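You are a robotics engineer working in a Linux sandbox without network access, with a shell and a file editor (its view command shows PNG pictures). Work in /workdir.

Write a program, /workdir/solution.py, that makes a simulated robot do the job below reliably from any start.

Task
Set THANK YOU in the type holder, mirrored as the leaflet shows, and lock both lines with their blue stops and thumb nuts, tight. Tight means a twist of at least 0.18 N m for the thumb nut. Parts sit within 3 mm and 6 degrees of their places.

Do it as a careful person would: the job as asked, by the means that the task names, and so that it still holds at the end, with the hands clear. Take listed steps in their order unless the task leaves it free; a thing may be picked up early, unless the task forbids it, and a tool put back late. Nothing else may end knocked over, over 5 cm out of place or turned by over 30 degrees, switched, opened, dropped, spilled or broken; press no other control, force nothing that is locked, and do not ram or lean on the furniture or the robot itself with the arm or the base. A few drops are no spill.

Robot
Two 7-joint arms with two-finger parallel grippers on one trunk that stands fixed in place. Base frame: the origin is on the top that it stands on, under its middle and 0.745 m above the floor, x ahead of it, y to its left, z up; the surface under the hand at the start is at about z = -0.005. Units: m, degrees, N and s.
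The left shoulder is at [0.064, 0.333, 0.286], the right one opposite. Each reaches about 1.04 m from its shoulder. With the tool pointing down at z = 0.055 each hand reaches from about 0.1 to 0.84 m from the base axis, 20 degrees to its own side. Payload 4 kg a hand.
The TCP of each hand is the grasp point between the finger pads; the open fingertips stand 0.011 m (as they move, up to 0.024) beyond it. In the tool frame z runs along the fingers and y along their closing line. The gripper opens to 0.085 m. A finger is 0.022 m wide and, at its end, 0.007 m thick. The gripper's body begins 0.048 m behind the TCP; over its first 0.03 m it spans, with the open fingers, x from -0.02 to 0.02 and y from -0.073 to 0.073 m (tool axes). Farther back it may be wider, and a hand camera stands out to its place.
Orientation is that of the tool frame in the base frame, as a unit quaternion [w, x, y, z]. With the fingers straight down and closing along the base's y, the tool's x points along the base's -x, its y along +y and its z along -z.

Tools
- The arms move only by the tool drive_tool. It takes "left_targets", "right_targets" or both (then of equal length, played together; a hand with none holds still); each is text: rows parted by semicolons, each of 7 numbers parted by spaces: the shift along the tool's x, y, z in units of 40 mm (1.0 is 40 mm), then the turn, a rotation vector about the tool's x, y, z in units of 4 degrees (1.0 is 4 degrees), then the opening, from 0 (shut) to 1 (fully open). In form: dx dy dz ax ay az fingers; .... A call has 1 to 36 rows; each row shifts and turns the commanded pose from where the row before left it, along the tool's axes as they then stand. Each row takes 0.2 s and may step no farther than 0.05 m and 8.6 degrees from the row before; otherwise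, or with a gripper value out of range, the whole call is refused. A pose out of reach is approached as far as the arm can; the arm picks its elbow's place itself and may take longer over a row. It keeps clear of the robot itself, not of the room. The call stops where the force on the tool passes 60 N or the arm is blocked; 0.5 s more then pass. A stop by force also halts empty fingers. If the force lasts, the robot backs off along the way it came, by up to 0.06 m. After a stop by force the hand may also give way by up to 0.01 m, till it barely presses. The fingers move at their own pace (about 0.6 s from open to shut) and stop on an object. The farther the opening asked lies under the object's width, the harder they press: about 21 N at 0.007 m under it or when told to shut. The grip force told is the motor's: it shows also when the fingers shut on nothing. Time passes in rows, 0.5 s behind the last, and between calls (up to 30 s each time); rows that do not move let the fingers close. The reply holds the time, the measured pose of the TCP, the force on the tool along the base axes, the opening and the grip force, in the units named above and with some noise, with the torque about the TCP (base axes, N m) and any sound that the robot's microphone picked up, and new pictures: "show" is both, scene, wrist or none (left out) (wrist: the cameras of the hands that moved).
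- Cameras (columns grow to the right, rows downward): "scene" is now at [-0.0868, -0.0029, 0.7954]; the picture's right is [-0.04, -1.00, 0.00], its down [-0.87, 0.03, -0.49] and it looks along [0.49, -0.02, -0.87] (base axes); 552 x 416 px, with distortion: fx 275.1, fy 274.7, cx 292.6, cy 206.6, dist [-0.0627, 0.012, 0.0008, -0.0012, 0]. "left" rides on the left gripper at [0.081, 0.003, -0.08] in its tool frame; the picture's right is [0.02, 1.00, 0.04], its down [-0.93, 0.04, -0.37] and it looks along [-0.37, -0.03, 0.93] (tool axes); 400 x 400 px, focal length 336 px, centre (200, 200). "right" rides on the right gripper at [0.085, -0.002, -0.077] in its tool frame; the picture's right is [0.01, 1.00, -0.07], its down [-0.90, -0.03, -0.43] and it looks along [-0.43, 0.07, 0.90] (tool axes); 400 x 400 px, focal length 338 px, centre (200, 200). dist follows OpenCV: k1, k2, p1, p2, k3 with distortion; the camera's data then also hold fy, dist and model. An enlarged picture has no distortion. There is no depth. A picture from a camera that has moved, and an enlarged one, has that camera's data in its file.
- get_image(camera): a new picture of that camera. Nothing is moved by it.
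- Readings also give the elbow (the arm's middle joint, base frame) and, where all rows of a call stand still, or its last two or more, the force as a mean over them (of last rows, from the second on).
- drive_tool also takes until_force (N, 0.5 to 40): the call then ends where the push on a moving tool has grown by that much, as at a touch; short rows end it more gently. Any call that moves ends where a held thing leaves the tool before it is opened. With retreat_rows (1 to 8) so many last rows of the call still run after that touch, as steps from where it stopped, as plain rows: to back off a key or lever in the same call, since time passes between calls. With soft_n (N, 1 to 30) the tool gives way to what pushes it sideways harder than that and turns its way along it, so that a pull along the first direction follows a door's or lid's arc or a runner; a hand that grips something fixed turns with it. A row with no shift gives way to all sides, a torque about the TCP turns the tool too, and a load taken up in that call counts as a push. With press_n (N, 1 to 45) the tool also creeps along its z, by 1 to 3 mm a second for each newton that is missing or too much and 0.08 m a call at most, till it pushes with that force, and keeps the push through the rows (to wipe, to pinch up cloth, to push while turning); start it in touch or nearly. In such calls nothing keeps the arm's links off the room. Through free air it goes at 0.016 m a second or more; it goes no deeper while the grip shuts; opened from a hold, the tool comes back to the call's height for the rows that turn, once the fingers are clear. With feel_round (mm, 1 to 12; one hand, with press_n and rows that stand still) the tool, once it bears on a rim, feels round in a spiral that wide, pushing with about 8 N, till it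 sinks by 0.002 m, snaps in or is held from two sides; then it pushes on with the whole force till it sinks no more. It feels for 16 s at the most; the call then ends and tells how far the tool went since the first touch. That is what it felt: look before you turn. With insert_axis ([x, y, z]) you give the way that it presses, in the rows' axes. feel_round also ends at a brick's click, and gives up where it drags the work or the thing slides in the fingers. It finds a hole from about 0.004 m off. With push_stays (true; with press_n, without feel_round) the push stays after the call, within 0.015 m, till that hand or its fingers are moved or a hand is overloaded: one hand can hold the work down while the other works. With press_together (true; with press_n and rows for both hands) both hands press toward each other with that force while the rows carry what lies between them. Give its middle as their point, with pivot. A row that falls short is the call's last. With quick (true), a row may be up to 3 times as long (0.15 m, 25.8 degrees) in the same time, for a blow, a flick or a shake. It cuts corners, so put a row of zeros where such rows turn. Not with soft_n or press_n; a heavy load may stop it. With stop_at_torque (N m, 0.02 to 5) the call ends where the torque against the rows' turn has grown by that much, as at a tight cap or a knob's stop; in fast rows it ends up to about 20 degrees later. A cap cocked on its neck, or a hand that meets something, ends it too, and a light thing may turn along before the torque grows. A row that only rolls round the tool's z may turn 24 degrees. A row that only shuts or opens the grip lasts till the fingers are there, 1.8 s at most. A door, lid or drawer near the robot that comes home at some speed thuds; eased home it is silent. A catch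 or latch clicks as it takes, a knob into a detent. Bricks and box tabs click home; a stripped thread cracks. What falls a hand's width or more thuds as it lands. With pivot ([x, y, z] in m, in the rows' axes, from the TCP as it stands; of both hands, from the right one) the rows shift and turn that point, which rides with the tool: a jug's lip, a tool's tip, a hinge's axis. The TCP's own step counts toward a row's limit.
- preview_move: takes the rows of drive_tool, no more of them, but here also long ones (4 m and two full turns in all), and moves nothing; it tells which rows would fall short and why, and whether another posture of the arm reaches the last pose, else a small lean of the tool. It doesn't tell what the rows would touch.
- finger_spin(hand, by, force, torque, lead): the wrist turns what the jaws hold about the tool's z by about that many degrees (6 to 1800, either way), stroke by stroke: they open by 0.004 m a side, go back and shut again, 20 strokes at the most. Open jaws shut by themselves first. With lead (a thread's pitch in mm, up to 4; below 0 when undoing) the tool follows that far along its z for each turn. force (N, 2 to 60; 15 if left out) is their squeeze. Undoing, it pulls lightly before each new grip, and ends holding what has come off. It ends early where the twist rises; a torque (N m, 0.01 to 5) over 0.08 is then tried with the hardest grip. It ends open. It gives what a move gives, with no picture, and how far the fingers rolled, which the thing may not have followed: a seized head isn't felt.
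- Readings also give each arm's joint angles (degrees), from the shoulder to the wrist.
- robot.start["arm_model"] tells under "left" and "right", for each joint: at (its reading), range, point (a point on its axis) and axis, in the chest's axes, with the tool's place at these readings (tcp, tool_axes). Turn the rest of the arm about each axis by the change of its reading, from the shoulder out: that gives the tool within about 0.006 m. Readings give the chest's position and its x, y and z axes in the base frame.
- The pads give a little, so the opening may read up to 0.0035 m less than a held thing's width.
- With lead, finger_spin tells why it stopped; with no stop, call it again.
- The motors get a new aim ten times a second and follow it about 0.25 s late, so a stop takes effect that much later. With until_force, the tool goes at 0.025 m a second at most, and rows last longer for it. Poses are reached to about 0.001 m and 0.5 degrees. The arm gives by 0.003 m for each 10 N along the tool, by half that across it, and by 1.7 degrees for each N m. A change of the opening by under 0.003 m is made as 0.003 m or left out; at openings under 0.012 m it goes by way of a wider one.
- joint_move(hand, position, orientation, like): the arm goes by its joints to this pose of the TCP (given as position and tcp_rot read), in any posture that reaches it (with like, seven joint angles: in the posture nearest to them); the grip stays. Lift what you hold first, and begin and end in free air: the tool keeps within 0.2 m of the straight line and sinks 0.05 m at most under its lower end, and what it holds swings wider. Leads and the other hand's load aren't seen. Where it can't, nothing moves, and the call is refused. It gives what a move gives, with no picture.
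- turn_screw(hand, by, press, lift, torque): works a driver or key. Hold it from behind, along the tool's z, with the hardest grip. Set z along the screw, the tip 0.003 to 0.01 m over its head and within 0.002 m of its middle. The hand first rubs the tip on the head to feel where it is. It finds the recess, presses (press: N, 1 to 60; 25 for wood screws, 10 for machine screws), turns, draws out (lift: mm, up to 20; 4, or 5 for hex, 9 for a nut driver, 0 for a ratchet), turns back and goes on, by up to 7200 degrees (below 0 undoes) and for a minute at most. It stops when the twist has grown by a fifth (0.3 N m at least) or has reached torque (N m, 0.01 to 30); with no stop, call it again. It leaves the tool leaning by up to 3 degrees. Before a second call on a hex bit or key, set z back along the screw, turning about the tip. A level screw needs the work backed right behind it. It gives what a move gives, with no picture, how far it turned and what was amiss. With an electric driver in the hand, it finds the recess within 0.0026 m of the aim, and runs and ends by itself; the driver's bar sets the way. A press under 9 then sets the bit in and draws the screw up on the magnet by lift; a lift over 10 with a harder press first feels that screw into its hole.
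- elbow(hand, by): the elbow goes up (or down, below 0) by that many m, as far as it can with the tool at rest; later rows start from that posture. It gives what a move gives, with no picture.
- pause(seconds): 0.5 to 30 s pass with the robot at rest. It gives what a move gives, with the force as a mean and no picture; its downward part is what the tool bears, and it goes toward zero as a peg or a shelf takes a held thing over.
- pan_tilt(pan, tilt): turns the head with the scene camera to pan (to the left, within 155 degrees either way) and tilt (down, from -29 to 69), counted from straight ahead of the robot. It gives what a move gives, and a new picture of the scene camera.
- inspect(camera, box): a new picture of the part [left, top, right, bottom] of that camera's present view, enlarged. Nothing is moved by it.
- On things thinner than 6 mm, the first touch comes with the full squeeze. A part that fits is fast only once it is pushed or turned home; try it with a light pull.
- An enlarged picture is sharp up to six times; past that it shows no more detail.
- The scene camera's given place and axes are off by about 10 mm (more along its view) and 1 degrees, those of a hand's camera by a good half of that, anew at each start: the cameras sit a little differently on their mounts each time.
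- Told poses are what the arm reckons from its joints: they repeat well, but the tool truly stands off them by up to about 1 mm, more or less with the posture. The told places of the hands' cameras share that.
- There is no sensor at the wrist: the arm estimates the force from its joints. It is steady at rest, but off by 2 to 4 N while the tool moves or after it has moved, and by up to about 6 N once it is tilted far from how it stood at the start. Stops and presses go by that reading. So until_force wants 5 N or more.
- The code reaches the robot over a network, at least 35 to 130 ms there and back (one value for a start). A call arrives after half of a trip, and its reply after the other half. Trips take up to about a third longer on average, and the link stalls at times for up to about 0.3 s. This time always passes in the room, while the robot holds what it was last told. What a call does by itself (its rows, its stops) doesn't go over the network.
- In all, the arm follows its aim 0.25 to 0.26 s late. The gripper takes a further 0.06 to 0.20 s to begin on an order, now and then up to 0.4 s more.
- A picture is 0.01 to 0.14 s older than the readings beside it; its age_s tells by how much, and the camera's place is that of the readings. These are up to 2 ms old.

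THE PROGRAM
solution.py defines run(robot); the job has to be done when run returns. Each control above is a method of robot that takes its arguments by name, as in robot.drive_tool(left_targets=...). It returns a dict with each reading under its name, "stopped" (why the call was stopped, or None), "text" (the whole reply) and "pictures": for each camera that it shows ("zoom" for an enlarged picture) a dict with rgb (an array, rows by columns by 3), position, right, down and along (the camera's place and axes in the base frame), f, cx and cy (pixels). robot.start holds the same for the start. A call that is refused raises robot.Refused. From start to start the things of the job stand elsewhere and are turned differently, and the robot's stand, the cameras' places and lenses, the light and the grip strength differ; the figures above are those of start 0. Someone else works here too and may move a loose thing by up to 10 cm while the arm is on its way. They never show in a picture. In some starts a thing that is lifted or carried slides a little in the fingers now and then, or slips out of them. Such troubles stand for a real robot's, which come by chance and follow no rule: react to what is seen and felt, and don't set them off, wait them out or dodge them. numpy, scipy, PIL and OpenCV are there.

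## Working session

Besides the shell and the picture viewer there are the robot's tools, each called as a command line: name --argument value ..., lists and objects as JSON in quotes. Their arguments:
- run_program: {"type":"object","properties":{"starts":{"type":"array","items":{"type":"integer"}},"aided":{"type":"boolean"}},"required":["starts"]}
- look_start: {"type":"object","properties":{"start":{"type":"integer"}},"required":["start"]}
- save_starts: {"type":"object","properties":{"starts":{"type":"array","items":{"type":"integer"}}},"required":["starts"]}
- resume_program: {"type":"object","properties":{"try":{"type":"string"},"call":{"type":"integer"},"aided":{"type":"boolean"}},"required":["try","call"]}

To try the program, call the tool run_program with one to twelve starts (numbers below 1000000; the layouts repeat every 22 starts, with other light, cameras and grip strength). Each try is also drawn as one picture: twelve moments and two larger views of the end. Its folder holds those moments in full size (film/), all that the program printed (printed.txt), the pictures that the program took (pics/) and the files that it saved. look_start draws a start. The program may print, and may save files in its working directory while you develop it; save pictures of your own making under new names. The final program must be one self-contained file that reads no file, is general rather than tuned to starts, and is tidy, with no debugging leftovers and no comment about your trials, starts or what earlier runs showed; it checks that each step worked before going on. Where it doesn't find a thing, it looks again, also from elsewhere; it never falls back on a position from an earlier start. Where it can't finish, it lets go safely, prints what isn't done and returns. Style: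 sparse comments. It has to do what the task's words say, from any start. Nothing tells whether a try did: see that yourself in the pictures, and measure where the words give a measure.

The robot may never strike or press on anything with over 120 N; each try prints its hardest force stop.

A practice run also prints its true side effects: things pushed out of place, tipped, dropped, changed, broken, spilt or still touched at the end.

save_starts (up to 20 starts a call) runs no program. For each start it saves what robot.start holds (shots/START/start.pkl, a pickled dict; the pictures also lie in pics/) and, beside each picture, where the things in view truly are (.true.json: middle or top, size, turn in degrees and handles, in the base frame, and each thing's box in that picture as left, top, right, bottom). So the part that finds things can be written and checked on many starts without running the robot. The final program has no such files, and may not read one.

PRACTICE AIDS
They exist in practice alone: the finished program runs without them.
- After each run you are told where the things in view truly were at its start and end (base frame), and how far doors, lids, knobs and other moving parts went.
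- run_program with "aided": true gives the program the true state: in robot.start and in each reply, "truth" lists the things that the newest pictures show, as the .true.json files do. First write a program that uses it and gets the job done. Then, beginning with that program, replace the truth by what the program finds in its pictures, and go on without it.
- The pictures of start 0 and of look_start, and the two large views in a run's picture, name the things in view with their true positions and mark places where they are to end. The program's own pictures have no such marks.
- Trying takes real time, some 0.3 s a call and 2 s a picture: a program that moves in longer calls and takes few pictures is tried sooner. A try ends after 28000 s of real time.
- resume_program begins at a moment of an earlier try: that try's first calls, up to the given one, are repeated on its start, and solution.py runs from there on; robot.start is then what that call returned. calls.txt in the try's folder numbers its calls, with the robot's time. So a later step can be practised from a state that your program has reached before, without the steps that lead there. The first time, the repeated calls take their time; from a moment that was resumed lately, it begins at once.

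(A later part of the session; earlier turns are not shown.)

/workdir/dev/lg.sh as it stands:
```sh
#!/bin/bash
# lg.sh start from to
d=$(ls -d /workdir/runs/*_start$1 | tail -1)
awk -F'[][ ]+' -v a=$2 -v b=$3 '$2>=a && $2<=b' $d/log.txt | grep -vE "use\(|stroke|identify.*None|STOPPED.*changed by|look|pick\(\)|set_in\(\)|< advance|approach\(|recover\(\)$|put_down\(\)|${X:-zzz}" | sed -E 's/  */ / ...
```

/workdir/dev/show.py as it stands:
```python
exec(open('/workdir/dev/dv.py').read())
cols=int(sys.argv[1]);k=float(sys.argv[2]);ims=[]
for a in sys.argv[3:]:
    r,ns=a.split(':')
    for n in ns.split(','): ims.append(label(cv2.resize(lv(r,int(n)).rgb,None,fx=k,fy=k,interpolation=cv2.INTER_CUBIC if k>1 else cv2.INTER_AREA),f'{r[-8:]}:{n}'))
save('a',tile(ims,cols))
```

View /workdir/start0/pics/000_scene.png

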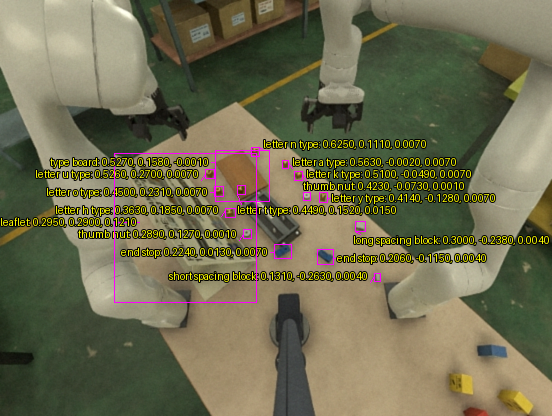

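run_program --starts '[88,89,90,91,92,93,94,97,103,106,107,108]'

```text
start 88: the program ran to its end; ended at 1524 s after 697 calls; force stops 0; side effects: none; picture: runs/029_start88/film.png
truly, at the start (base frame, m): letter t type middle [0.449, 0.152, 0.015], turned 76.0 degrees; letter h type middle [0.363, 0.185, 0.007], turned -166.0 degrees; letter a type middle [0.563, -0.002, 0.007], turned 93.0 degrees; letter n type middle [0.625, 0.111, 0.007], turned 153.0 degrees; letter k type middle [0.51, -0.049, 0.007], turned -154.0 degrees; letter y type middle [0.414, -0.128, 0.007], turned -105.0 degrees; letter o type middle [0.45, 0.231, 0.007], turned -159.0 degrees; letter u type middle [0.526, 0.27, 0.007], turned -104.0 degrees; short spacing block middle [0.131, -0.263, 0.004], turned -91.0 degrees; end stop middle [0.206, -0.115, 0.004], turned -133.0 degrees; long spacing block middle [0.3, -0.238, 0.004], turned -107.0 degrees; end stop middle [0.224, 0.013, 0.007], turned 120.0 degrees; thumb nut middle [0.289, 0.127, 0.001], turned -111.0 degrees; thumb nut middle [0.423, -0.073, 0.001], turned 105.0 degrees; leaflet middle [0.295, 0.29, 0.121], turned 39.0 degrees; type board middle [0.527, 0.158, -0.001], turned 31.0 degrees
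truly, at the end (base frame, m): letter t type middle [0.378, 0.109, 0.019], turned 39.0 degrees; letter h type middle [0.365, 0.1, 0.019], turned 39.0 degrees; letter a type middle [0.351, 0.089, 0.019], turned 39.0 degrees; letter n type middle [0.338, 0.077, 0.019], turned -141.0 degrees; letter k type middle [0.324, 0.067, 0.019], turned 39.0 degrees; letter y type middle [0.395, 0.061, 0.019], turned 39.0 degrees; letter o type middle [0.381, 0.049, 0.019], turned 39.0 degrees; letter u type middle [0.367, 0.038, 0.019], turned 40.0 degrees; short spacing block middle [0.388, 0.117, 0.016], turned 39.0 degrees; end stop middle [0.341, 0.017, 0.016], turned 38.0 degrees; long spacing block middle [0.412, 0.074, 0.016], turned 39.0 degrees; end stop middle [0.298, 0.045, 0.016], turned 40.0 degrees; thumb nut middle [0.29, 0.038, 0.021], turned 56.0 degrees; thumb nut middle [0.333, 0.01, 0.021], turned -24.0 degrees; leaflet middle [0.295, 0.29, 0.121], turned 39.0 degrees; type board middle [0.527, 0.158, -0.001], turned 31.0 degrees
THANK YOU is set and both lines are locked.

start 89: the program ran to its end; ended at 1422 s after 671 calls; force stops 0; side effects: none; picture: runs/029_start89/film.png
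truly, at the start (base frame, m): letter t type middle [0.157, -0.553, 0.005], turned 6.0 degrees; letter h type middle [0.524, -0.72, 0.005], turned -179.0 degrees; letter a type middle [0.342, -0.686, 0.014], turned -130.0 degrees; letter n type middle [0.377, -0.644, 0.014], turned 49.0 degrees; letter k type middle [0.252, -0.594, 0.014], turned 113.0 degrees; letter y type middle [0.366, -0.491, 0.005], turned 7.0 degrees; letter o type middle [0.39, -0.399, 0.005], turned 110.0 degrees; letter u type middle [0.441, -0.527, 0.005], turned 17.0 degrees; short spacing block middle [0.119, -0.196, 0.003], turned -101.0 degrees; end stop middle [0.331, -0.276, 0.003], turned 73.0 degrees; thumb nut middle [0.232, -0.249, 0.0], turned 47.0 degrees; type board middle [0.306, -0.639, -0.001], turned -18.0 degrees; leaflet middle [0.395, -0.14, 0.126], turned -49.0 degrees
truly, at the end (base frame, m): letter t type middle [0.157, -0.553, 0.005], turned 6.0 degrees; letter a type middle [0.342, -0.686, 0.014], turned -130.0 degrees; letter n type middle [0.377, -0.644, 0.014], turned 49.0 degrees; letter k type middle [0.252, -0.594, 0.014], turned 113.0 degrees; letter y type middle [0.366, -0.491, 0.005], turned 7.0 degrees; letter o type middle [0.39, -0.399, 0.005], turned 110.0 degrees; letter u type middle [0.441, -0.527, 0.005], turned 17.0 degrees; short spacing block middle [0.328, -0.43, 0.015], turned 132.0 degrees; end stop middle [0.331, -0.276, 0.003], turned 73.0 degrees; long spacing block middle [0.289, -0.448, 0.019], turned 133.0 degrees; end stop middle [0.226, -0.516, 0.003], turned -106.0 degrees; thumb nut middle [0.232, -0.249, 0.0], turned 47.0 degrees; thumb nut middle [0.179, -0.439, 0.0], turned 1.0 degrees; type board middle [0.306, -0.639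, -0.001], turned -18.0 degrees
Stopped because no long spacing block was found. Not done: the long spacing block of line 2 is not set; the T of line 1 is not set; the H of line 1 is not set; the A of line 1 is not set; the N of line 1 is not set; the K of line 1 is not set; the Y of line 2 is not set; the O of line 2 is not set; the U of line 2 is not set; the stop of line 1 is not set; the stop of line 2 is not set; the nut of line 1 is not set; the nut of line 2 is not set.

start 90: the program ran to its end; ended at 1626 s after 757 calls; force stops 0; side effects: none; picture: runs/029_start90/film.png
truly, at the start (base frame, m): letter t type middle [0.478, -0.625, 0.012], turned -6.0 degrees; letter h type middle [0.44, -0.433, 0.001], turned 158.0 degrees; letter a type middle [0.233, -0.521, 0.004], turned 144.0 degrees; letter n type middle [0.529, -0.434, 0.004], turned -30.0 degrees; letter k type middle [0.331, -0.477, 0.004], turned 170.0 degrees; letter y type middle [0.572, -0.415, 0.004], turned 47.0 degrees; letter o type middle [0.452, -0.356, 0.004], turned -142.0 degrees; letter u type middle [0.559, -0.702, 0.004], turned -109.0 degrees; short spacing block middle [0.348, -0.267, 0.002], turned 26.0 degrees; end stop middle [0.254, -0.42, 0.002], turned -159.0 degrees; long spacing block middle [0.469, -0.304, 0.002], turned 43.0 degrees; end stop middle [0.01, -0.162, 0.002], turned 171.0 degrees; thumb nut middle [0.281, -0.228, -0.001], turned 77.0 degrees; leaflet middle [0.563, -0.188, 0.123], turned -48.0 degrees; type board middle [0.496, -0.575, -0.003], turned -52.0 degrees
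truly, at the end (base frame, m): letter t type middle [0.399, -0.382, 0.016], turned -44.0 degrees; letter h type middle [0.388, -0.371, 0.016], turned -44.0 degrees; letter a type middle [0.375, -0.358, 0.016], turned -44.0 degrees; letter n type middle [0.362, -0.345, 0.016], turned -44.0 degrees; letter k type middle [0.35, -0.334, 0.016], turned -44.0 degrees; letter y type middle [0.352, -0.404, 0.016], turned -44.0 degrees; letter o type middle [0.339, -0.391, 0.016], turned 136.0 degrees; letter u type middle [0.326, -0.379, 0.016], turned -44.0 degrees; short spacing block middle [0.408, -0.391, 0.014], turned -44.0 degrees; end stop middle [0.326, -0.31, 0.014], turned -44.0 degrees; long spacing block middle [0.368, -0.42, 0.014], turned -44.0 degrees; end stop middle [0.302, -0.355, 0.014], turned -44.0 degrees; thumb nut middle [0.295, -0.348, 0.019], turned -65.0 degrees; thumb nut middle [0.318, -0.302, 0.019], turned 35.0 degrees; type board middle [0.496, -0.575, -0.003], turned -52.0 degrees
THANK YOU is set and both lines are locked.

start 91: the program ran to its end; ended at 1406 s after 671 calls; force stops 0; side effects: none; picture: runs/029_start91/film.png
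truly, at the start (base frame, m): letter t type middle [0.283, -0.558, 0.007], turned -127.0 degrees; letter h type middle [0.542, -0.598, 0.015], turned -28.0 degrees; letter a type middle [0.341, -0.506, 0.007], turned -82.0 degrees; letter n type middle [0.3, -0.481, 0.007], turned 180.0 degrees; letter k type middle [0.642, -0.434, 0.007], turned 97.0 degrees; letter y type middle [0.549, -0.39, 0.007], turned 66.0 degrees; letter o type middle [0.593, -0.493, 0.007], turned -46.0 degrees; letter u type middle [0.492, -0.49, 0.007], turned -114.0 degrees; end stop middle [0.25, -0.513, 0.005], turned -79.0 degrees; long spacing block middle [0.276, -0.401, 0.005], turned -105.0 degrees; end stop middle [0.397, -0.269, 0.005], turned -29.0 degrees; thumb nut middle [0.402, -0.531, 0.002], turned -38.0 degrees; thumb nut middle [0.272, -0.228, 0.002], turned -14.0 degrees; leaflet middle [0.567, -0.191, 0.127], turned -36.0 degrees; type board middle [0.549, -0.637, 0.0], turned -27.0 degrees
truly, at the end (base frame, m): letter n type middle [0.422, -0.388, 0.018], turned 141.0 degrees; letter k type middle [0.41, -0.378, 0.018], turned -39.0 degrees; letter o type middle [0.405, -0.432, 0.018], turned -39.0 degrees; letter u type middle [0.393, -0.422, 0.018], turned -39.0 degrees; end stop middle [0.369, -0.402, 0.016], turned -39.0 degrees; long spacing block middle [0.435, -0.455, 0.016], turned -39.0 degrees; end stop middle [0.387, -0.359, 0.016], turned -39.0 degrees; thumb nut middle [0.378, -0.352, 0.021], turned -3.0 degrees; thumb nut middle [0.361, -0.396, 0.021], turned -87.0 degrees
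THANK YOU is set and both lines are locked.

start 92: the program ran to its end; ended at 1419 s after 663 calls; force stops 0; side effects: none; picture: runs/029_start92/film.png
truly, at the start (base frame, m): letter t type middle [0.625, -0.579, 0.005], turned 163.0 degrees; letter h type middle [0.378, -0.541, 0.002], turned -143.0 degrees; letter a type middle [0.33, -0.597, 0.005], turned -107.0 degrees; letter n type middle [0.373, -0.272, 0.005], turned -96.0 degrees; letter k type middle [0.401, -0.666, 0.005], turned -177.0 degrees; letter y type middle [0.551, -0.464, 0.005], turned -46.0 degrees; letter o type middle [0.584, -0.662, 0.005], turned -176.0 degrees; letter u type middle [0.441, -0.447, 0.014], turned 14.0 degrees; end stop middle [0.279, -0.531, 0.003], turned 180.0 degrees; long spacing block middle [0.251, -0.43, 0.003], turned -94.0 degrees; end stop middle [0.179, -0.148, 0.003], turned 102.0 degrees; thumb nut middle [0.168, -0.358, 0.0], turned 124.0 degrees; thumb nut middle [0.219, -0.241, 0.0], turned 64.0 degrees; leaflet middle [0.507, -0.165, 0.135], turned -37.0 degrees; type board middle [0.461, -0.512, -0.002], turned -46.0 degrees
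truly, at the end (base frame, m): letter t type middle [0.38, -0.375, 0.017], turned -43.0 degrees; letter h type middle [0.369, -0.364, 0.017], turned -43.0 degrees; letter a type middle [0.356, -0.352, 0.017], turned -43.0 degrees; letter n type middle [0.342, -0.339, 0.017], turned -43.0 degrees; letter k type middle [0.33, -0.328, 0.017], turned -43.0 degrees; letter y type middle [0.334, -0.399, 0.017], turned -43.0 degrees; letter o type middle [0.321, -0.386, 0.017], turned 137.0 degrees; letter u type middle [0.308, -0.374, 0.017], turned -43.0 degrees; short spacing block middle [0.39, -0.383, 0.015], turned 137.0 degrees; end stop middle [0.306, -0.306, 0.015], turned -44.0 degrees; long spacing block middle [0.351, -0.413, 0.015], turned -43.0 degrees; end stop middle [0.284, -0.351, 0.015], turned -44.0 degrees; thumb nut middle [0.298, -0.297, 0.02], turned 75.0 degrees; thumb nut middle [0.276, -0.344, 0.02], turned 80.0 degrees; leaflet middle [0.507, -0.165, 0.135], turned -37.0 degrees
THANK YOU is set and both lines are locked.

start 93: the program ran to its end; ended at 1765 s after 820 calls; force stops 0; side effects: none; picture: runs/029_start93/film.png
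truly, at the start (base frame, m): letter t type middle [0.417, -0.579, 0.017], turned 148.0 degrees; letter h type middle [0.315, -0.606, 0.009], turned -91.0 degrees; letter n type middle [0.311, -0.213, 0.009], turned 158.0 degrees; letter k type middle [0.248, -0.479, 0.009], turned 44.0 degrees; letter y type middle [0.499, -0.469, 0.009], turned -73.0 degrees; letter o type middle [0.416, -0.307, 0.009], turned 150.0 degrees; letter u type middle [0.236, -0.572, 0.009], turned -56.0 degrees; short spacing block middle [0.243, -0.158, 0.007], turned -104.0 degrees; end stop middle [0.213, -0.415, 0.007], turned -176.0 degrees; long spacing block middle [0.172, -0.19, 0.007], turned 9.0 degrees; thumb nut middle [0.402, -0.353, 0.004], turned -98.0 degrees; thumb nut middle [0.083, -0.208, 0.004], turned 41.0 degrees; leaflet middle [0.479, -0.171, 0.133], turned -50.0 degrees; type board middle [0.395, -0.535, 0.002], turned -66.0 degrees
truly, at the end (base frame, m): letter t type middle [0.33, -0.335, 0.021], turned -48.0 degrees; letter h type middle [0.321, -0.323, 0.021], turned -48.0 degrees; letter a type middle [0.309, -0.311, 0.021], turned -48.0 degrees; letter n type middle [0.297, -0.297, 0.021], turned 132.0 degrees; letter k type middle [0.286, -0.285, 0.021], turned -48.0 degrees; letter y type middle [0.284, -0.354, 0.021], turned -48.0 degrees; letter o type middle [0.273, -0.341, 0.021], turned 132.0 degrees; letter u type middle [0.261, -0.328, 0.021], turned -48.0 degrees; short spacing block middle [0.339, -0.344, 0.019], turned 132.0 degrees; end stop middle [0.265, -0.262, 0.019], turned -49.0 degrees; long spacing block middle [0.298, -0.37, 0.019], turned -48.0 degrees; end stop middle [0.24, -0.304, 0.019], turned -49.0 degrees; thumb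 nut middle [0.257, -0.253, 0.023], turned -143.0 degrees; thumb nut middle [0.232, -0.296, 0.023], turned -90.0 degrees; leaflet middle [0.479, -0.171, 0.133], turned -50.0 degrees
THANK YOU is set and both lines are locked.

start 94: the program ran to its end; ended at 2278 s after 1025 calls; force stops 0; side effects: none; picture: runs/029_start94/film.png
truly, at the start (base frame, m): letter t type middle [0.264, 0.387, 0.005], turned -84.0 degrees; letter h type middle [0.073, 0.607, 0.005], turned -67.0 degrees; letter a type middle [0.024, 0.544, 0.005], turned -83.0 degrees; letter k type middle [0.314, 0.314, 0.005], turned 16.0 degrees; letter y type middle [0.308, 0.408, 0.005], turned 80.0 degrees; letter o type middle [0.292, 0.591, 0.005], turned -58.0 degrees; short spacing block middle [0.251, 0.181, 0.003], turned -116.0 degrees; end stop middle [0.221, -0.146, 0.003], turned 111.0 degrees; long spacing block middle [0.097, 0.101, 0.003], turned 47.0 degrees; end stop middle [0.067, 0.195, 0.003], turned 166.0 degrees; thumb nut middle [0.313, 0.019, -0.001], turned -28.0 degrees; thumb nut middle [0.212, 0.096, -0.001], turned 99.0 degrees; type board middle [0.167, 0.498, -0.003], turned 95.0 degrees
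truly, at the end (base frame, m): letter t type middle [0.118, 0.309, 0.016], turned 95.0 degrees; letter h type middle [0.119, 0.294, 0.016], turned 94.0 degrees; letter a type middle [0.121, 0.277, 0.016], turned 94.0 degrees; letter n type middle [0.122, 0.26, 0.016], turned -86.0 degrees; letter k type middle [0.124, 0.243, 0.016], turned 95.0 degrees; letter y type middle [0.166, 0.296, 0.016], turned 95.0 degrees; letter o type middle [0.167, 0.279, 0.016], turned 94.0 degrees; letter u type middle [0.168, 0.262, 0.016], turned 94.0 degrees; short spacing block middle [0.117, 0.321, 0.014], turned -85.0 degrees; end stop middle [0.171, 0.231, 0.014], turned 94.0 degrees; long spacing block middle [0.165, 0.317, 0.014], turned -85.0 degrees; end stop middle [0.126, 0.212, 0.014], turned 94.0 degrees; thumb nut middle [0.172, 0.219, 0.018], turned 56.0 degrees; thumb nut middle [0.127, 0.201, 0.018], turned 123.0 degrees
THANK YOU is set and both lines are locked.

start 97: the program ran to its end; ended at 1737 s after 841 calls; force stops 0; side effects: none; picture: runs/029_start97/film.png
truly, at the start (base frame, m): letter t type middle [0.454, -0.627, 0.01], turned 3.0 degrees; letter h type middle [0.518, -0.52, 0.018], turned -106.0 degrees; letter a type middle [0.382, -0.599, 0.01], turned 85.0 degrees; letter n type middle [0.706, -0.384, 0.01], turned 37.0 degrees; letter k type middle [0.606, -0.41, 0.01], turned -156.0 degrees; letter y type middle [0.437, -0.311, 0.01], turned -75.0 degrees; letter o type middle [0.623, -0.726, 0.01], turned -75.0 degrees; letter u type middle [0.561, -0.328, 0.01], turned 99.0 degrees; short spacing block middle [0.295, -0.556, 0.008], turned 85.0 degrees; end stop middle [0.207, -0.358, 0.008], turned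 33.0 degrees; long spacing block middle [0.269, -0.305, 0.008], turned 6.0 degrees; end stop middle [0.358, -0.491, 0.008], turned -127.0 degrees; thumb nut middle [0.256, -0.379, 0.005], turned -41.0 degrees; thumb nut middle [0.207, -0.282, 0.005], turned -22.0 degrees; type board middle [0.567, -0.539, 0.002], turned -29.0 degrees; leaflet middle [0.537, -0.14, 0.121], turned -37.0 degrees
truly, at the end (base frame, m): letter t type middle [0.468, -0.405, 0.023], turned -40.0 degrees; letter h type middle [0.456, -0.395, 0.023], turned 140.0 degrees; letter a type middle [0.442, -0.384, 0.023], turned -40.0 degrees; letter n type middle [0.428, -0.373, 0.023], turned -40.0 degrees; letter k type middle [0.415, -0.362, 0.023], turned -39.0 degrees; letter y type middle [0.424, -0.432, 0.023], turned -40.0 degrees; letter o type middle [0.41, -0.42, 0.023], turned -40.0 degrees; letter u type middle [0.396, -0.409, 0.023], turned -40.0 degrees; short spacing block middle [0.478, -0.413, 0.02], turned 140.0 degrees; end stop middle [0.371, -0.388, 0.02], turned -40.0 degrees; long spacing block middle [0.441, -0.446, 0.02], turned -40.0 degrees; end stop middle [0.39, -0.34, 0.02], turned -40.0 degrees; thumb nut middle [0.381, -0.334, 0.025], turned -65.0 degrees; thumb nut middle [0.362, -0.381, 0.025], turned 38.0 degrees
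THANK YOU is set and both lines are locked.

start 103: the program ran to its end; ended at 1934 s after 911 calls; force stops 0; side effects: none; picture: runs/029_start103/film.png
truly, at the start (base frame, m): letter t type middle [0.657, -0.637, 0.008], turned 42.0 degrees; letter h type middle [0.349, -0.727, 0.008], turned -52.0 degrees; letter a type middle [0.618, -0.614, 0.008], turned 97.0 degrees; letter n type middle [0.266, -0.28, 0.008], turned -28.0 degrees; letter y type middle [0.545, -0.595, 0.008], turned -159.0 degrees; letter o type middle [0.397, -0.62, 0.016], turned -141.0 degrees; letter u type middle [0.333, -0.61, 0.008], turned -160.0 degrees; short spacing block middle [0.238, -0.632, 0.006], turned 10.0 degrees; end stop middle [0.175, -0.553, 0.006], turned -133.0 degrees; long spacing block middle [0.34, -0.53, 0.006], turned 20.0 degrees; end stop middle [0.053, -0.167, 0.006], turned 138.0 degrees; thumb nut middle [0.221, -0.352, 0.003], turned -13.0 degrees; leaflet middle [0.537, -0.301, 0.122], turned -42.0 degrees; type board middle [0.472, -0.646, 0.001], turned -51.0 degrees
truly, at the end (base frame, m): letter t type middle [0.399, -0.467, 0.019], turned -45.0 degrees; letter h type middle [0.388, -0.456, 0.019], turned -45.0 degrees; letter a type middle [0.377, -0.445, 0.019], turned -45.0 degrees; letter n type middle [0.365, -0.433, 0.019], turned -45.0 degrees; letter k type middle [0.354, -0.423, 0.019], turned -45.0 degrees; letter y type middle [0.356, -0.487, 0.019], turned -45.0 degrees; letter o type middle [0.344, -0.475, 0.019], turned 135.0 degrees; letter u type middle [0.332, -0.463, 0.019], turned -45.0 degrees; end stop middle [0.333, -0.401, 0.017], turned -45.0 degrees; long spacing block middle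 [0.37, -0.501, 0.017], turned -45.0 degrees; end stop middle [0.311, -0.442, 0.017], turned -46.0 degrees; thumb nut middle [0.326, -0.393, 0.021], turned -100.0 degrees; thumb nut middle [0.304, -0.435, 0.021], turned 107.0 degrees
THANK YOU is set and both lines are locked.

start 106: the program ran to its end; ended at 1563 s after 760 calls; force stops 0; side effects: none; picture: runs/029_start106/film.png
truly, at the start (base frame, m): letter t type middle [0.214, -0.415, 0.002], turned 104.0 degrees; letter h type middle [0.428, -0.69, 0.002], turned 13.0 degrees; letter a type middle [0.602, -0.611, 0.002], turned -35.0 degrees; letter n type middle [0.22, -0.349, 0.002], turned -154.0 degrees; letter k type middle [0.283, -0.488, 0.002], turned -145.0 degrees; letter y type middle [0.501, -0.372, 0.002], turned 139.0 degrees; letter u type middle [0.446, -0.492, 0.01], turned -79.0 degrees; short spacing block middle [0.309, -0.537, 0.0], turned -177.0 degrees; end stop middle [0.232, -0.492, 0.0], turned 45.0 degrees; long spacing block middle [0.221, -0.183, 0.0], turned -10.0 degrees; end stop middle [0.312, -0.429, 0.0], turned 8.0 degrees; thumb nut middle [0.447, -0.311, -0.003], turned -25.0 degrees; thumb nut middle [0.366, -0.234, -0.003], turned -4.0 degrees; type board middle [0.51, -0.52, -0.005], turned -38.0 degrees; leaflet middle [0.524, -0.132, 0.13], turned -38.0 degrees
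truly, at the end (base frame, m): letter h type middle [0.392, -0.366, 0.013], turned -46.0 degrees; letter a type middle [0.38, -0.354, 0.013], turned -46.0 degrees; letter n type middle [0.369, -0.342, 0.013], turned 134.0 degrees; letter k type middle [0.358, -0.331, 0.013], turned -46.0 degrees; letter y type middle [0.359, -0.395, 0.013], turned -46.0 degrees; letter o type middle [0.347, -0.383, 0.013], turned -46.0 degrees; letter u type middle [0.336, -0.372, 0.013], turned -46.0 degrees; end stop middle [0.314, -0.349, 0.011], turned -46.0 degrees; long spacing block middle [0.372, -0.41, 0.011], turned -46.0 degrees; end stop middle [0.338, -0.308, 0.011], turned -46.0 degrees; thumb nut middle [0.33, -0.301, 0.016], turned 71.0 degrees; thumb nut middle [0.308, -0.342, 0.016], turned 171.0 degrees; type board middle [0.51, -0.52, -0.005], turned -38.0 degrees
THANK YOU is set and both lines are locked.

start 107: the program ran to its end; ended at 1600 s after 762 calls; force stops 0; side effects: none; picture: runs/029_start107/film.png
truly, at the start (base frame, m): letter h type middle [0.298, -0.484, 0.005], turned 36.0 degrees; letter a type middle [0.283, -0.435, 0.005], turned -29.0 degrees; letter n type middle [0.464, -0.522, 0.012], turned -133.0 degrees; letter k type middle [0.531, -0.443, 0.005], turned 134.0 degrees; letter o type middle [0.459, -0.41, 0.005], turned -146.0 degrees; letter u type middle [0.573, -0.626, 0.005], turned -16.0 degrees; short spacing block middle [0.221, -0.224, 0.003], turned -21.0 degrees; end stop middle [0.227, -0.45, 0.003], turned -156.0 degrees; long spacing block middle [0.272, -0.189, 0.003], turned -138.0 degrees; end stop middle [0.337, -0.205, 0.003], turned 44.0 degrees; thumb nut middle [0.459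, -0.346, -0.001], turned -123.0 degrees; thumb nut middle [0.205, -0.284, -0.001], turned 178.0 degrees; leaflet middle [0.517, -0.154, 0.13], turned -43.0 degrees; type board middle [0.471, -0.561, -0.002], turned -45.0 degrees
truly, at the end (base frame, m): letter t type middle [0.382, -0.388, 0.016], turned -50.0 degrees; letter h type middle [0.372, -0.377, 0.016], turned -50.0 degrees; letter a type middle [0.362, -0.365, 0.016], turned -50.0 degrees; letter n type middle [0.351, -0.352, 0.016], turned 130.0 degrees; letter k type middle [0.341, -0.34, 0.016], turned -49.0 degrees; letter y type middle [0.337, -0.405, 0.016], turned -50.0 degrees; letter o type middle [0.326, -0.392, 0.016], turned 130.0 degrees; letter u type middle [0.316, -0.379, 0.016], turned -50.0 degrees; short spacing block middle [0.389, -0.397, 0.014], turned -50.0 degrees; end stop middle [0.322, -0.316, 0.014], turned -50.0 degrees; long spacing block middle [0.35, -0.42, 0.014], turned 130.0 degrees; end stop middle [0.296, -0.355, 0.014], turned -50.0 degrees; thumb nut middle [0.315, -0.309, 0.018], turned 178.0 degrees; thumb nut middle [0.29, -0.348, 0.018], turned 18.0 degrees; leaflet middle [-0.128, 0.577, 0.13], turned -50.0 degrees; type board middle [0.471, -0.561, -0.002], turned -45.0 degrees
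THANK YOU is set and both lines are locked.

start 108: the program ran to its end; ended at 1549 s after 776 calls; force stops 0; side effects: none; picture: runs/029_start108/film.png
truly, at the start (base frame, m): letter t type middle [0.543, 0.28, 0.009], turned -142.0 degrees; letter h type middle [0.474, 0.577, 0.009], turned 45.0 degrees; letter a type middle [0.68, 0.323, 0.009], turned 90.0 degrees; letter n type middle [0.722, 0.442, 0.009], turned 33.0 degrees; letter k type middle [0.693, 0.6, 0.009], turned -18.0 degrees; letter y type middle [0.421, 0.211, 0.009], turned 120.0 degrees; letter o type middle [0.708, 0.64, 0.009], turned 168.0 degrees; letter u type middle [0.811, 0.48, 0.009], turned -22.0 degrees; short spacing block middle [0.384, 0.433, 0.007], turned -122.0 degrees; end stop middle [0.466, 0.162, 0.007], turned 10.0 degrees; long spacing block middle [0.599, 0.26, 0.007], turned -137.0 degrees; end stop middle [0.436, 0.085, 0.007], turned -70.0 degrees; thumb nut middle [0.225, 0.259, 0.004], turned 14.0 degrees; thumb nut middle [0.394, 0.177, 0.004], turned -169.0 degrees; leaflet middle [0.241, 0.566, 0.14], turned 43.0 degrees; type board middle [0.611, 0.489, 0.002], turned 47.0 degrees
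truly, at the end (base frame, m): letter h type middle [0.429, 0.384, 0.02], turned 47.0 degrees; letter a type middle [0.417, 0.372, 0.02], turned 47.0 degrees; letter n type middle [0.406, 0.36, 0.02], turned 47.0 degrees; letter k type middle [0.395, 0.349, 0.02], turned 47.0 degrees; letter o type middle [0.449, 0.34, 0.02], turned -133.0 degrees; letter u type middle [0.437, 0.328, 0.02], turned 47.0 degrees; end stop middle [0.374, 0.326, 0.018], turned 47.0 degrees; end stop middle [0.417, 0.305, 0.018], turned 47.0 degrees; thumb nut middle [0.41, 0.298, 0.022], turned 87.0 degrees; thumb nut middle [0.367, 0.318, 0.022], turned 11.0 degrees; leaflet middle [0.241, 0.566, 0.14], turned 43.0 degrees; type board middle [0.611, 0.489, 0.002], turned 47.0 degrees
THANK YOU is set and both lines are locked.
```

```bash
cd /workdir && X='travel.*j\[|approach =|audit|overlook' W=150 N=48 dev/lg.sh 89 92 400
```

```text
[ 94] id = <long [ 105.8 -418.9 4.1] yaw133.0 tilt0 s0.90 m121> 
[ 96] reach_in([ 114.5 -428.2 26. ]h-47.0l30.0)  at [ 114.9 -428.2 25.9]h-47.0l30.2 F[-0.1 -1.9 -0.1] open30.8 
[ 98] < pick  at [ 114.4 -428.9 66.5]h-47.0l30.2 F[ 0.2 0.6 -2.6] open20.0 
[ 101] check_hold() = view101 grip [-12.8 0.3 22.3]h-180.0l29.9 
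[ 103] lower([ 558.9 -471.6 26.4]h-100.0l29.9, True) = -0.001055 at [ 558.6 -471.5 25.3]h-100.1l30.0 F[-0.8 -0.4 1.2] open20.0 
[ 105] < put_down = False 
[ 105] advance(the long of line 2)
[ 105] find(long, [ 0.5614 -0.4591 0.0041]) = <long [ 561.4 -459.1 4.1] yaw80.0 tilt0 s0.95 m83> 
[ 105] choose_plan(the long of line 2) = <plan right c12 grip[-0.1 0. 26.7] lean0 -> the long of line 2> 
[ 110] id = <long [ 561.3 -458.9 4.1] yaw80.2 tilt0 s0.90 m139> 
[ 112] reach_in([ 561.3 -459. 30.7]h-99.8l0.0)  at [ 561.9 -459.6 30.4]h-99.7l0.0 F[-0.3 -1.3 1.2] open30.8 
[ 114] < pick  at [ 561.5 -459.9 70.7]h-99.6l0.0 F[-0.2 0.2 -0.7] open20.0 
[ 115] STOPPED drive_tool the held thing left the tool
[ 115] travel([ 288.3 -452.4 91. ]h-47.8l0.0) !! the held thing left the tool
[ 115] < set_in !! the held thing left the tool
[ 117] recover()  
[ 117] advance(the long of line 2)
[ 117] find(long, [ 0.2876 -0.451 0. ])
[ 117] search_holder(., [ 0.2876 -0.451 0. ])
[ 121] id = <short [ 327.7 -429.6 14.5] yaw131.5 tilt0 s0.91 m71> 
[ 121] id = <short [ 327.7 -429.6 14.5] yaw131.6 tilt0 s0.91 m71> 
[ 133] < search_holder = False 
[ 133] survey(., 0.36)
[ 136] id = <short [ 324.6 -432.6 23.6] yaw132.3 tilt79 s0.98 m43> 
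[ 141] id = <short [ 106.6 -376.7 2.1] yaw116.6 tilt94 s0.75 m42> 
[ 144] id = <O [ 388.7 -399.4 5.5] yaw110.1 tilt0 s0.99 m131> 
[ 146] id = <nut [ 230.9 -251. 0.9] yaw36.0 tilt0 s0.89 m80> 
[ 153] id = <K [ 251. -593.5 13.5] yaw113.3 tilt0 s0.99 m128> 
[ 159] id = <short [ 23. -377.7 1.7] yaw94.7 tilt79 s0.82 m35> 
[ 161] id = <A [ 341.9 -685.1 13.5] yaw-129.4 tilt0 s0.98 m129> 
[ 162] id = <T [ 156.3 -553.8 5.5] yaw6.2 tilt0 s0.97 m97> 
[ 164] < survey = False 
[ 164] survey(., 0.42)
[ 167] id = <short [ 327.4 -430.2 17.2] yaw132.1 tilt79 s0.90 m39> 
[ 177] id = <T [ 157.4 -554.3 5.5] yaw5.1 tilt0 s0.74 m60> 
[ 196] id = <Y [ 363.8 -492.9 5.5] yaw8.0 tilt0 s1.00 m111> 
[ 197] id = <H [ 522.9 -720.4 5.5] yaw1.3 tilt0 s0.95 m116> 
[ 217] id = <T [ 156.8 -552.9 5.5] yaw6.1 tilt0 s0.97 m109> 
[ 224] id = <U [ 442.1 -527.6 5.5] yaw17.3 tilt0 s0.97 m117> 
[ 225] id = <O [ 390.8 -400.9 5.5] yaw110.2 tilt0 s0.99 m133> 
[ 226] id = <Y [ 366.6 -492.9 5.5] yaw7.6 tilt0 s1.00 m128> 
[ 227] id = <Y [ 366.5 -492.9 5.5] yaw7.5 tilt0 s1.00 m127> 
[ 269] id = <short [-45.9 -19.4 2.2] yaw-177.7 tilt86 s0.74 m25> 
[ 279] travel([-240.1 24.3 313. ]h121.6l14.0) !! there is no clear way
[ 289] travel([424.5 148. 317.9]h37.5l14.0)
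[ 290] take_posture([ 328.5 -175. 450. ]h30.0l0.0)  j[ 3 1 -27 80 0 100 0] 
[ 326] id = <nut [ 179.7 -437.4 0.9] yaw36.0 tilt0 s0.86 m73> 
[ 348] id = <T [ 387.4 -400.5 5.2] yaw19.5 tilt90 s0.63 m37 illegible> 
```

```bash
cd /workdir && ls runs/029_start89/v01[123]*.pkl | xargs -n1 basename | tr '\n' ' '; python3 dev/show.py 4 0.8 89:119,121,123,125; grep -E 'calibrate =' runs/029_start89/log.txt | cut -c1-160
```

```text
v0110.pkl v0119.pkl v0121.pkl v0123.pkl v0125.pkl v0127.pkl v0129.pkl v0131.pkl v0133.pkl v0135.pkl v0136.pkl v0137.pkl v0138.pkl v0139.pkl [  31     73s] < calibrate = 0.9212 fix[-1.2 -2.5 -5.5] [-0.46  0.07 -0.48] holder pose[ 314.4 -447.7   12.2]h-47.8l0.0 (8.6s)
[ 573   1236s]       < calibrate = 0.9212 fix[-6.8 -2.2  2.4] [ 0.56 -0.8  -0.15] holder pose[ 314.4 -448.    12.5]h-48.0l0.0 (12.2s)
```

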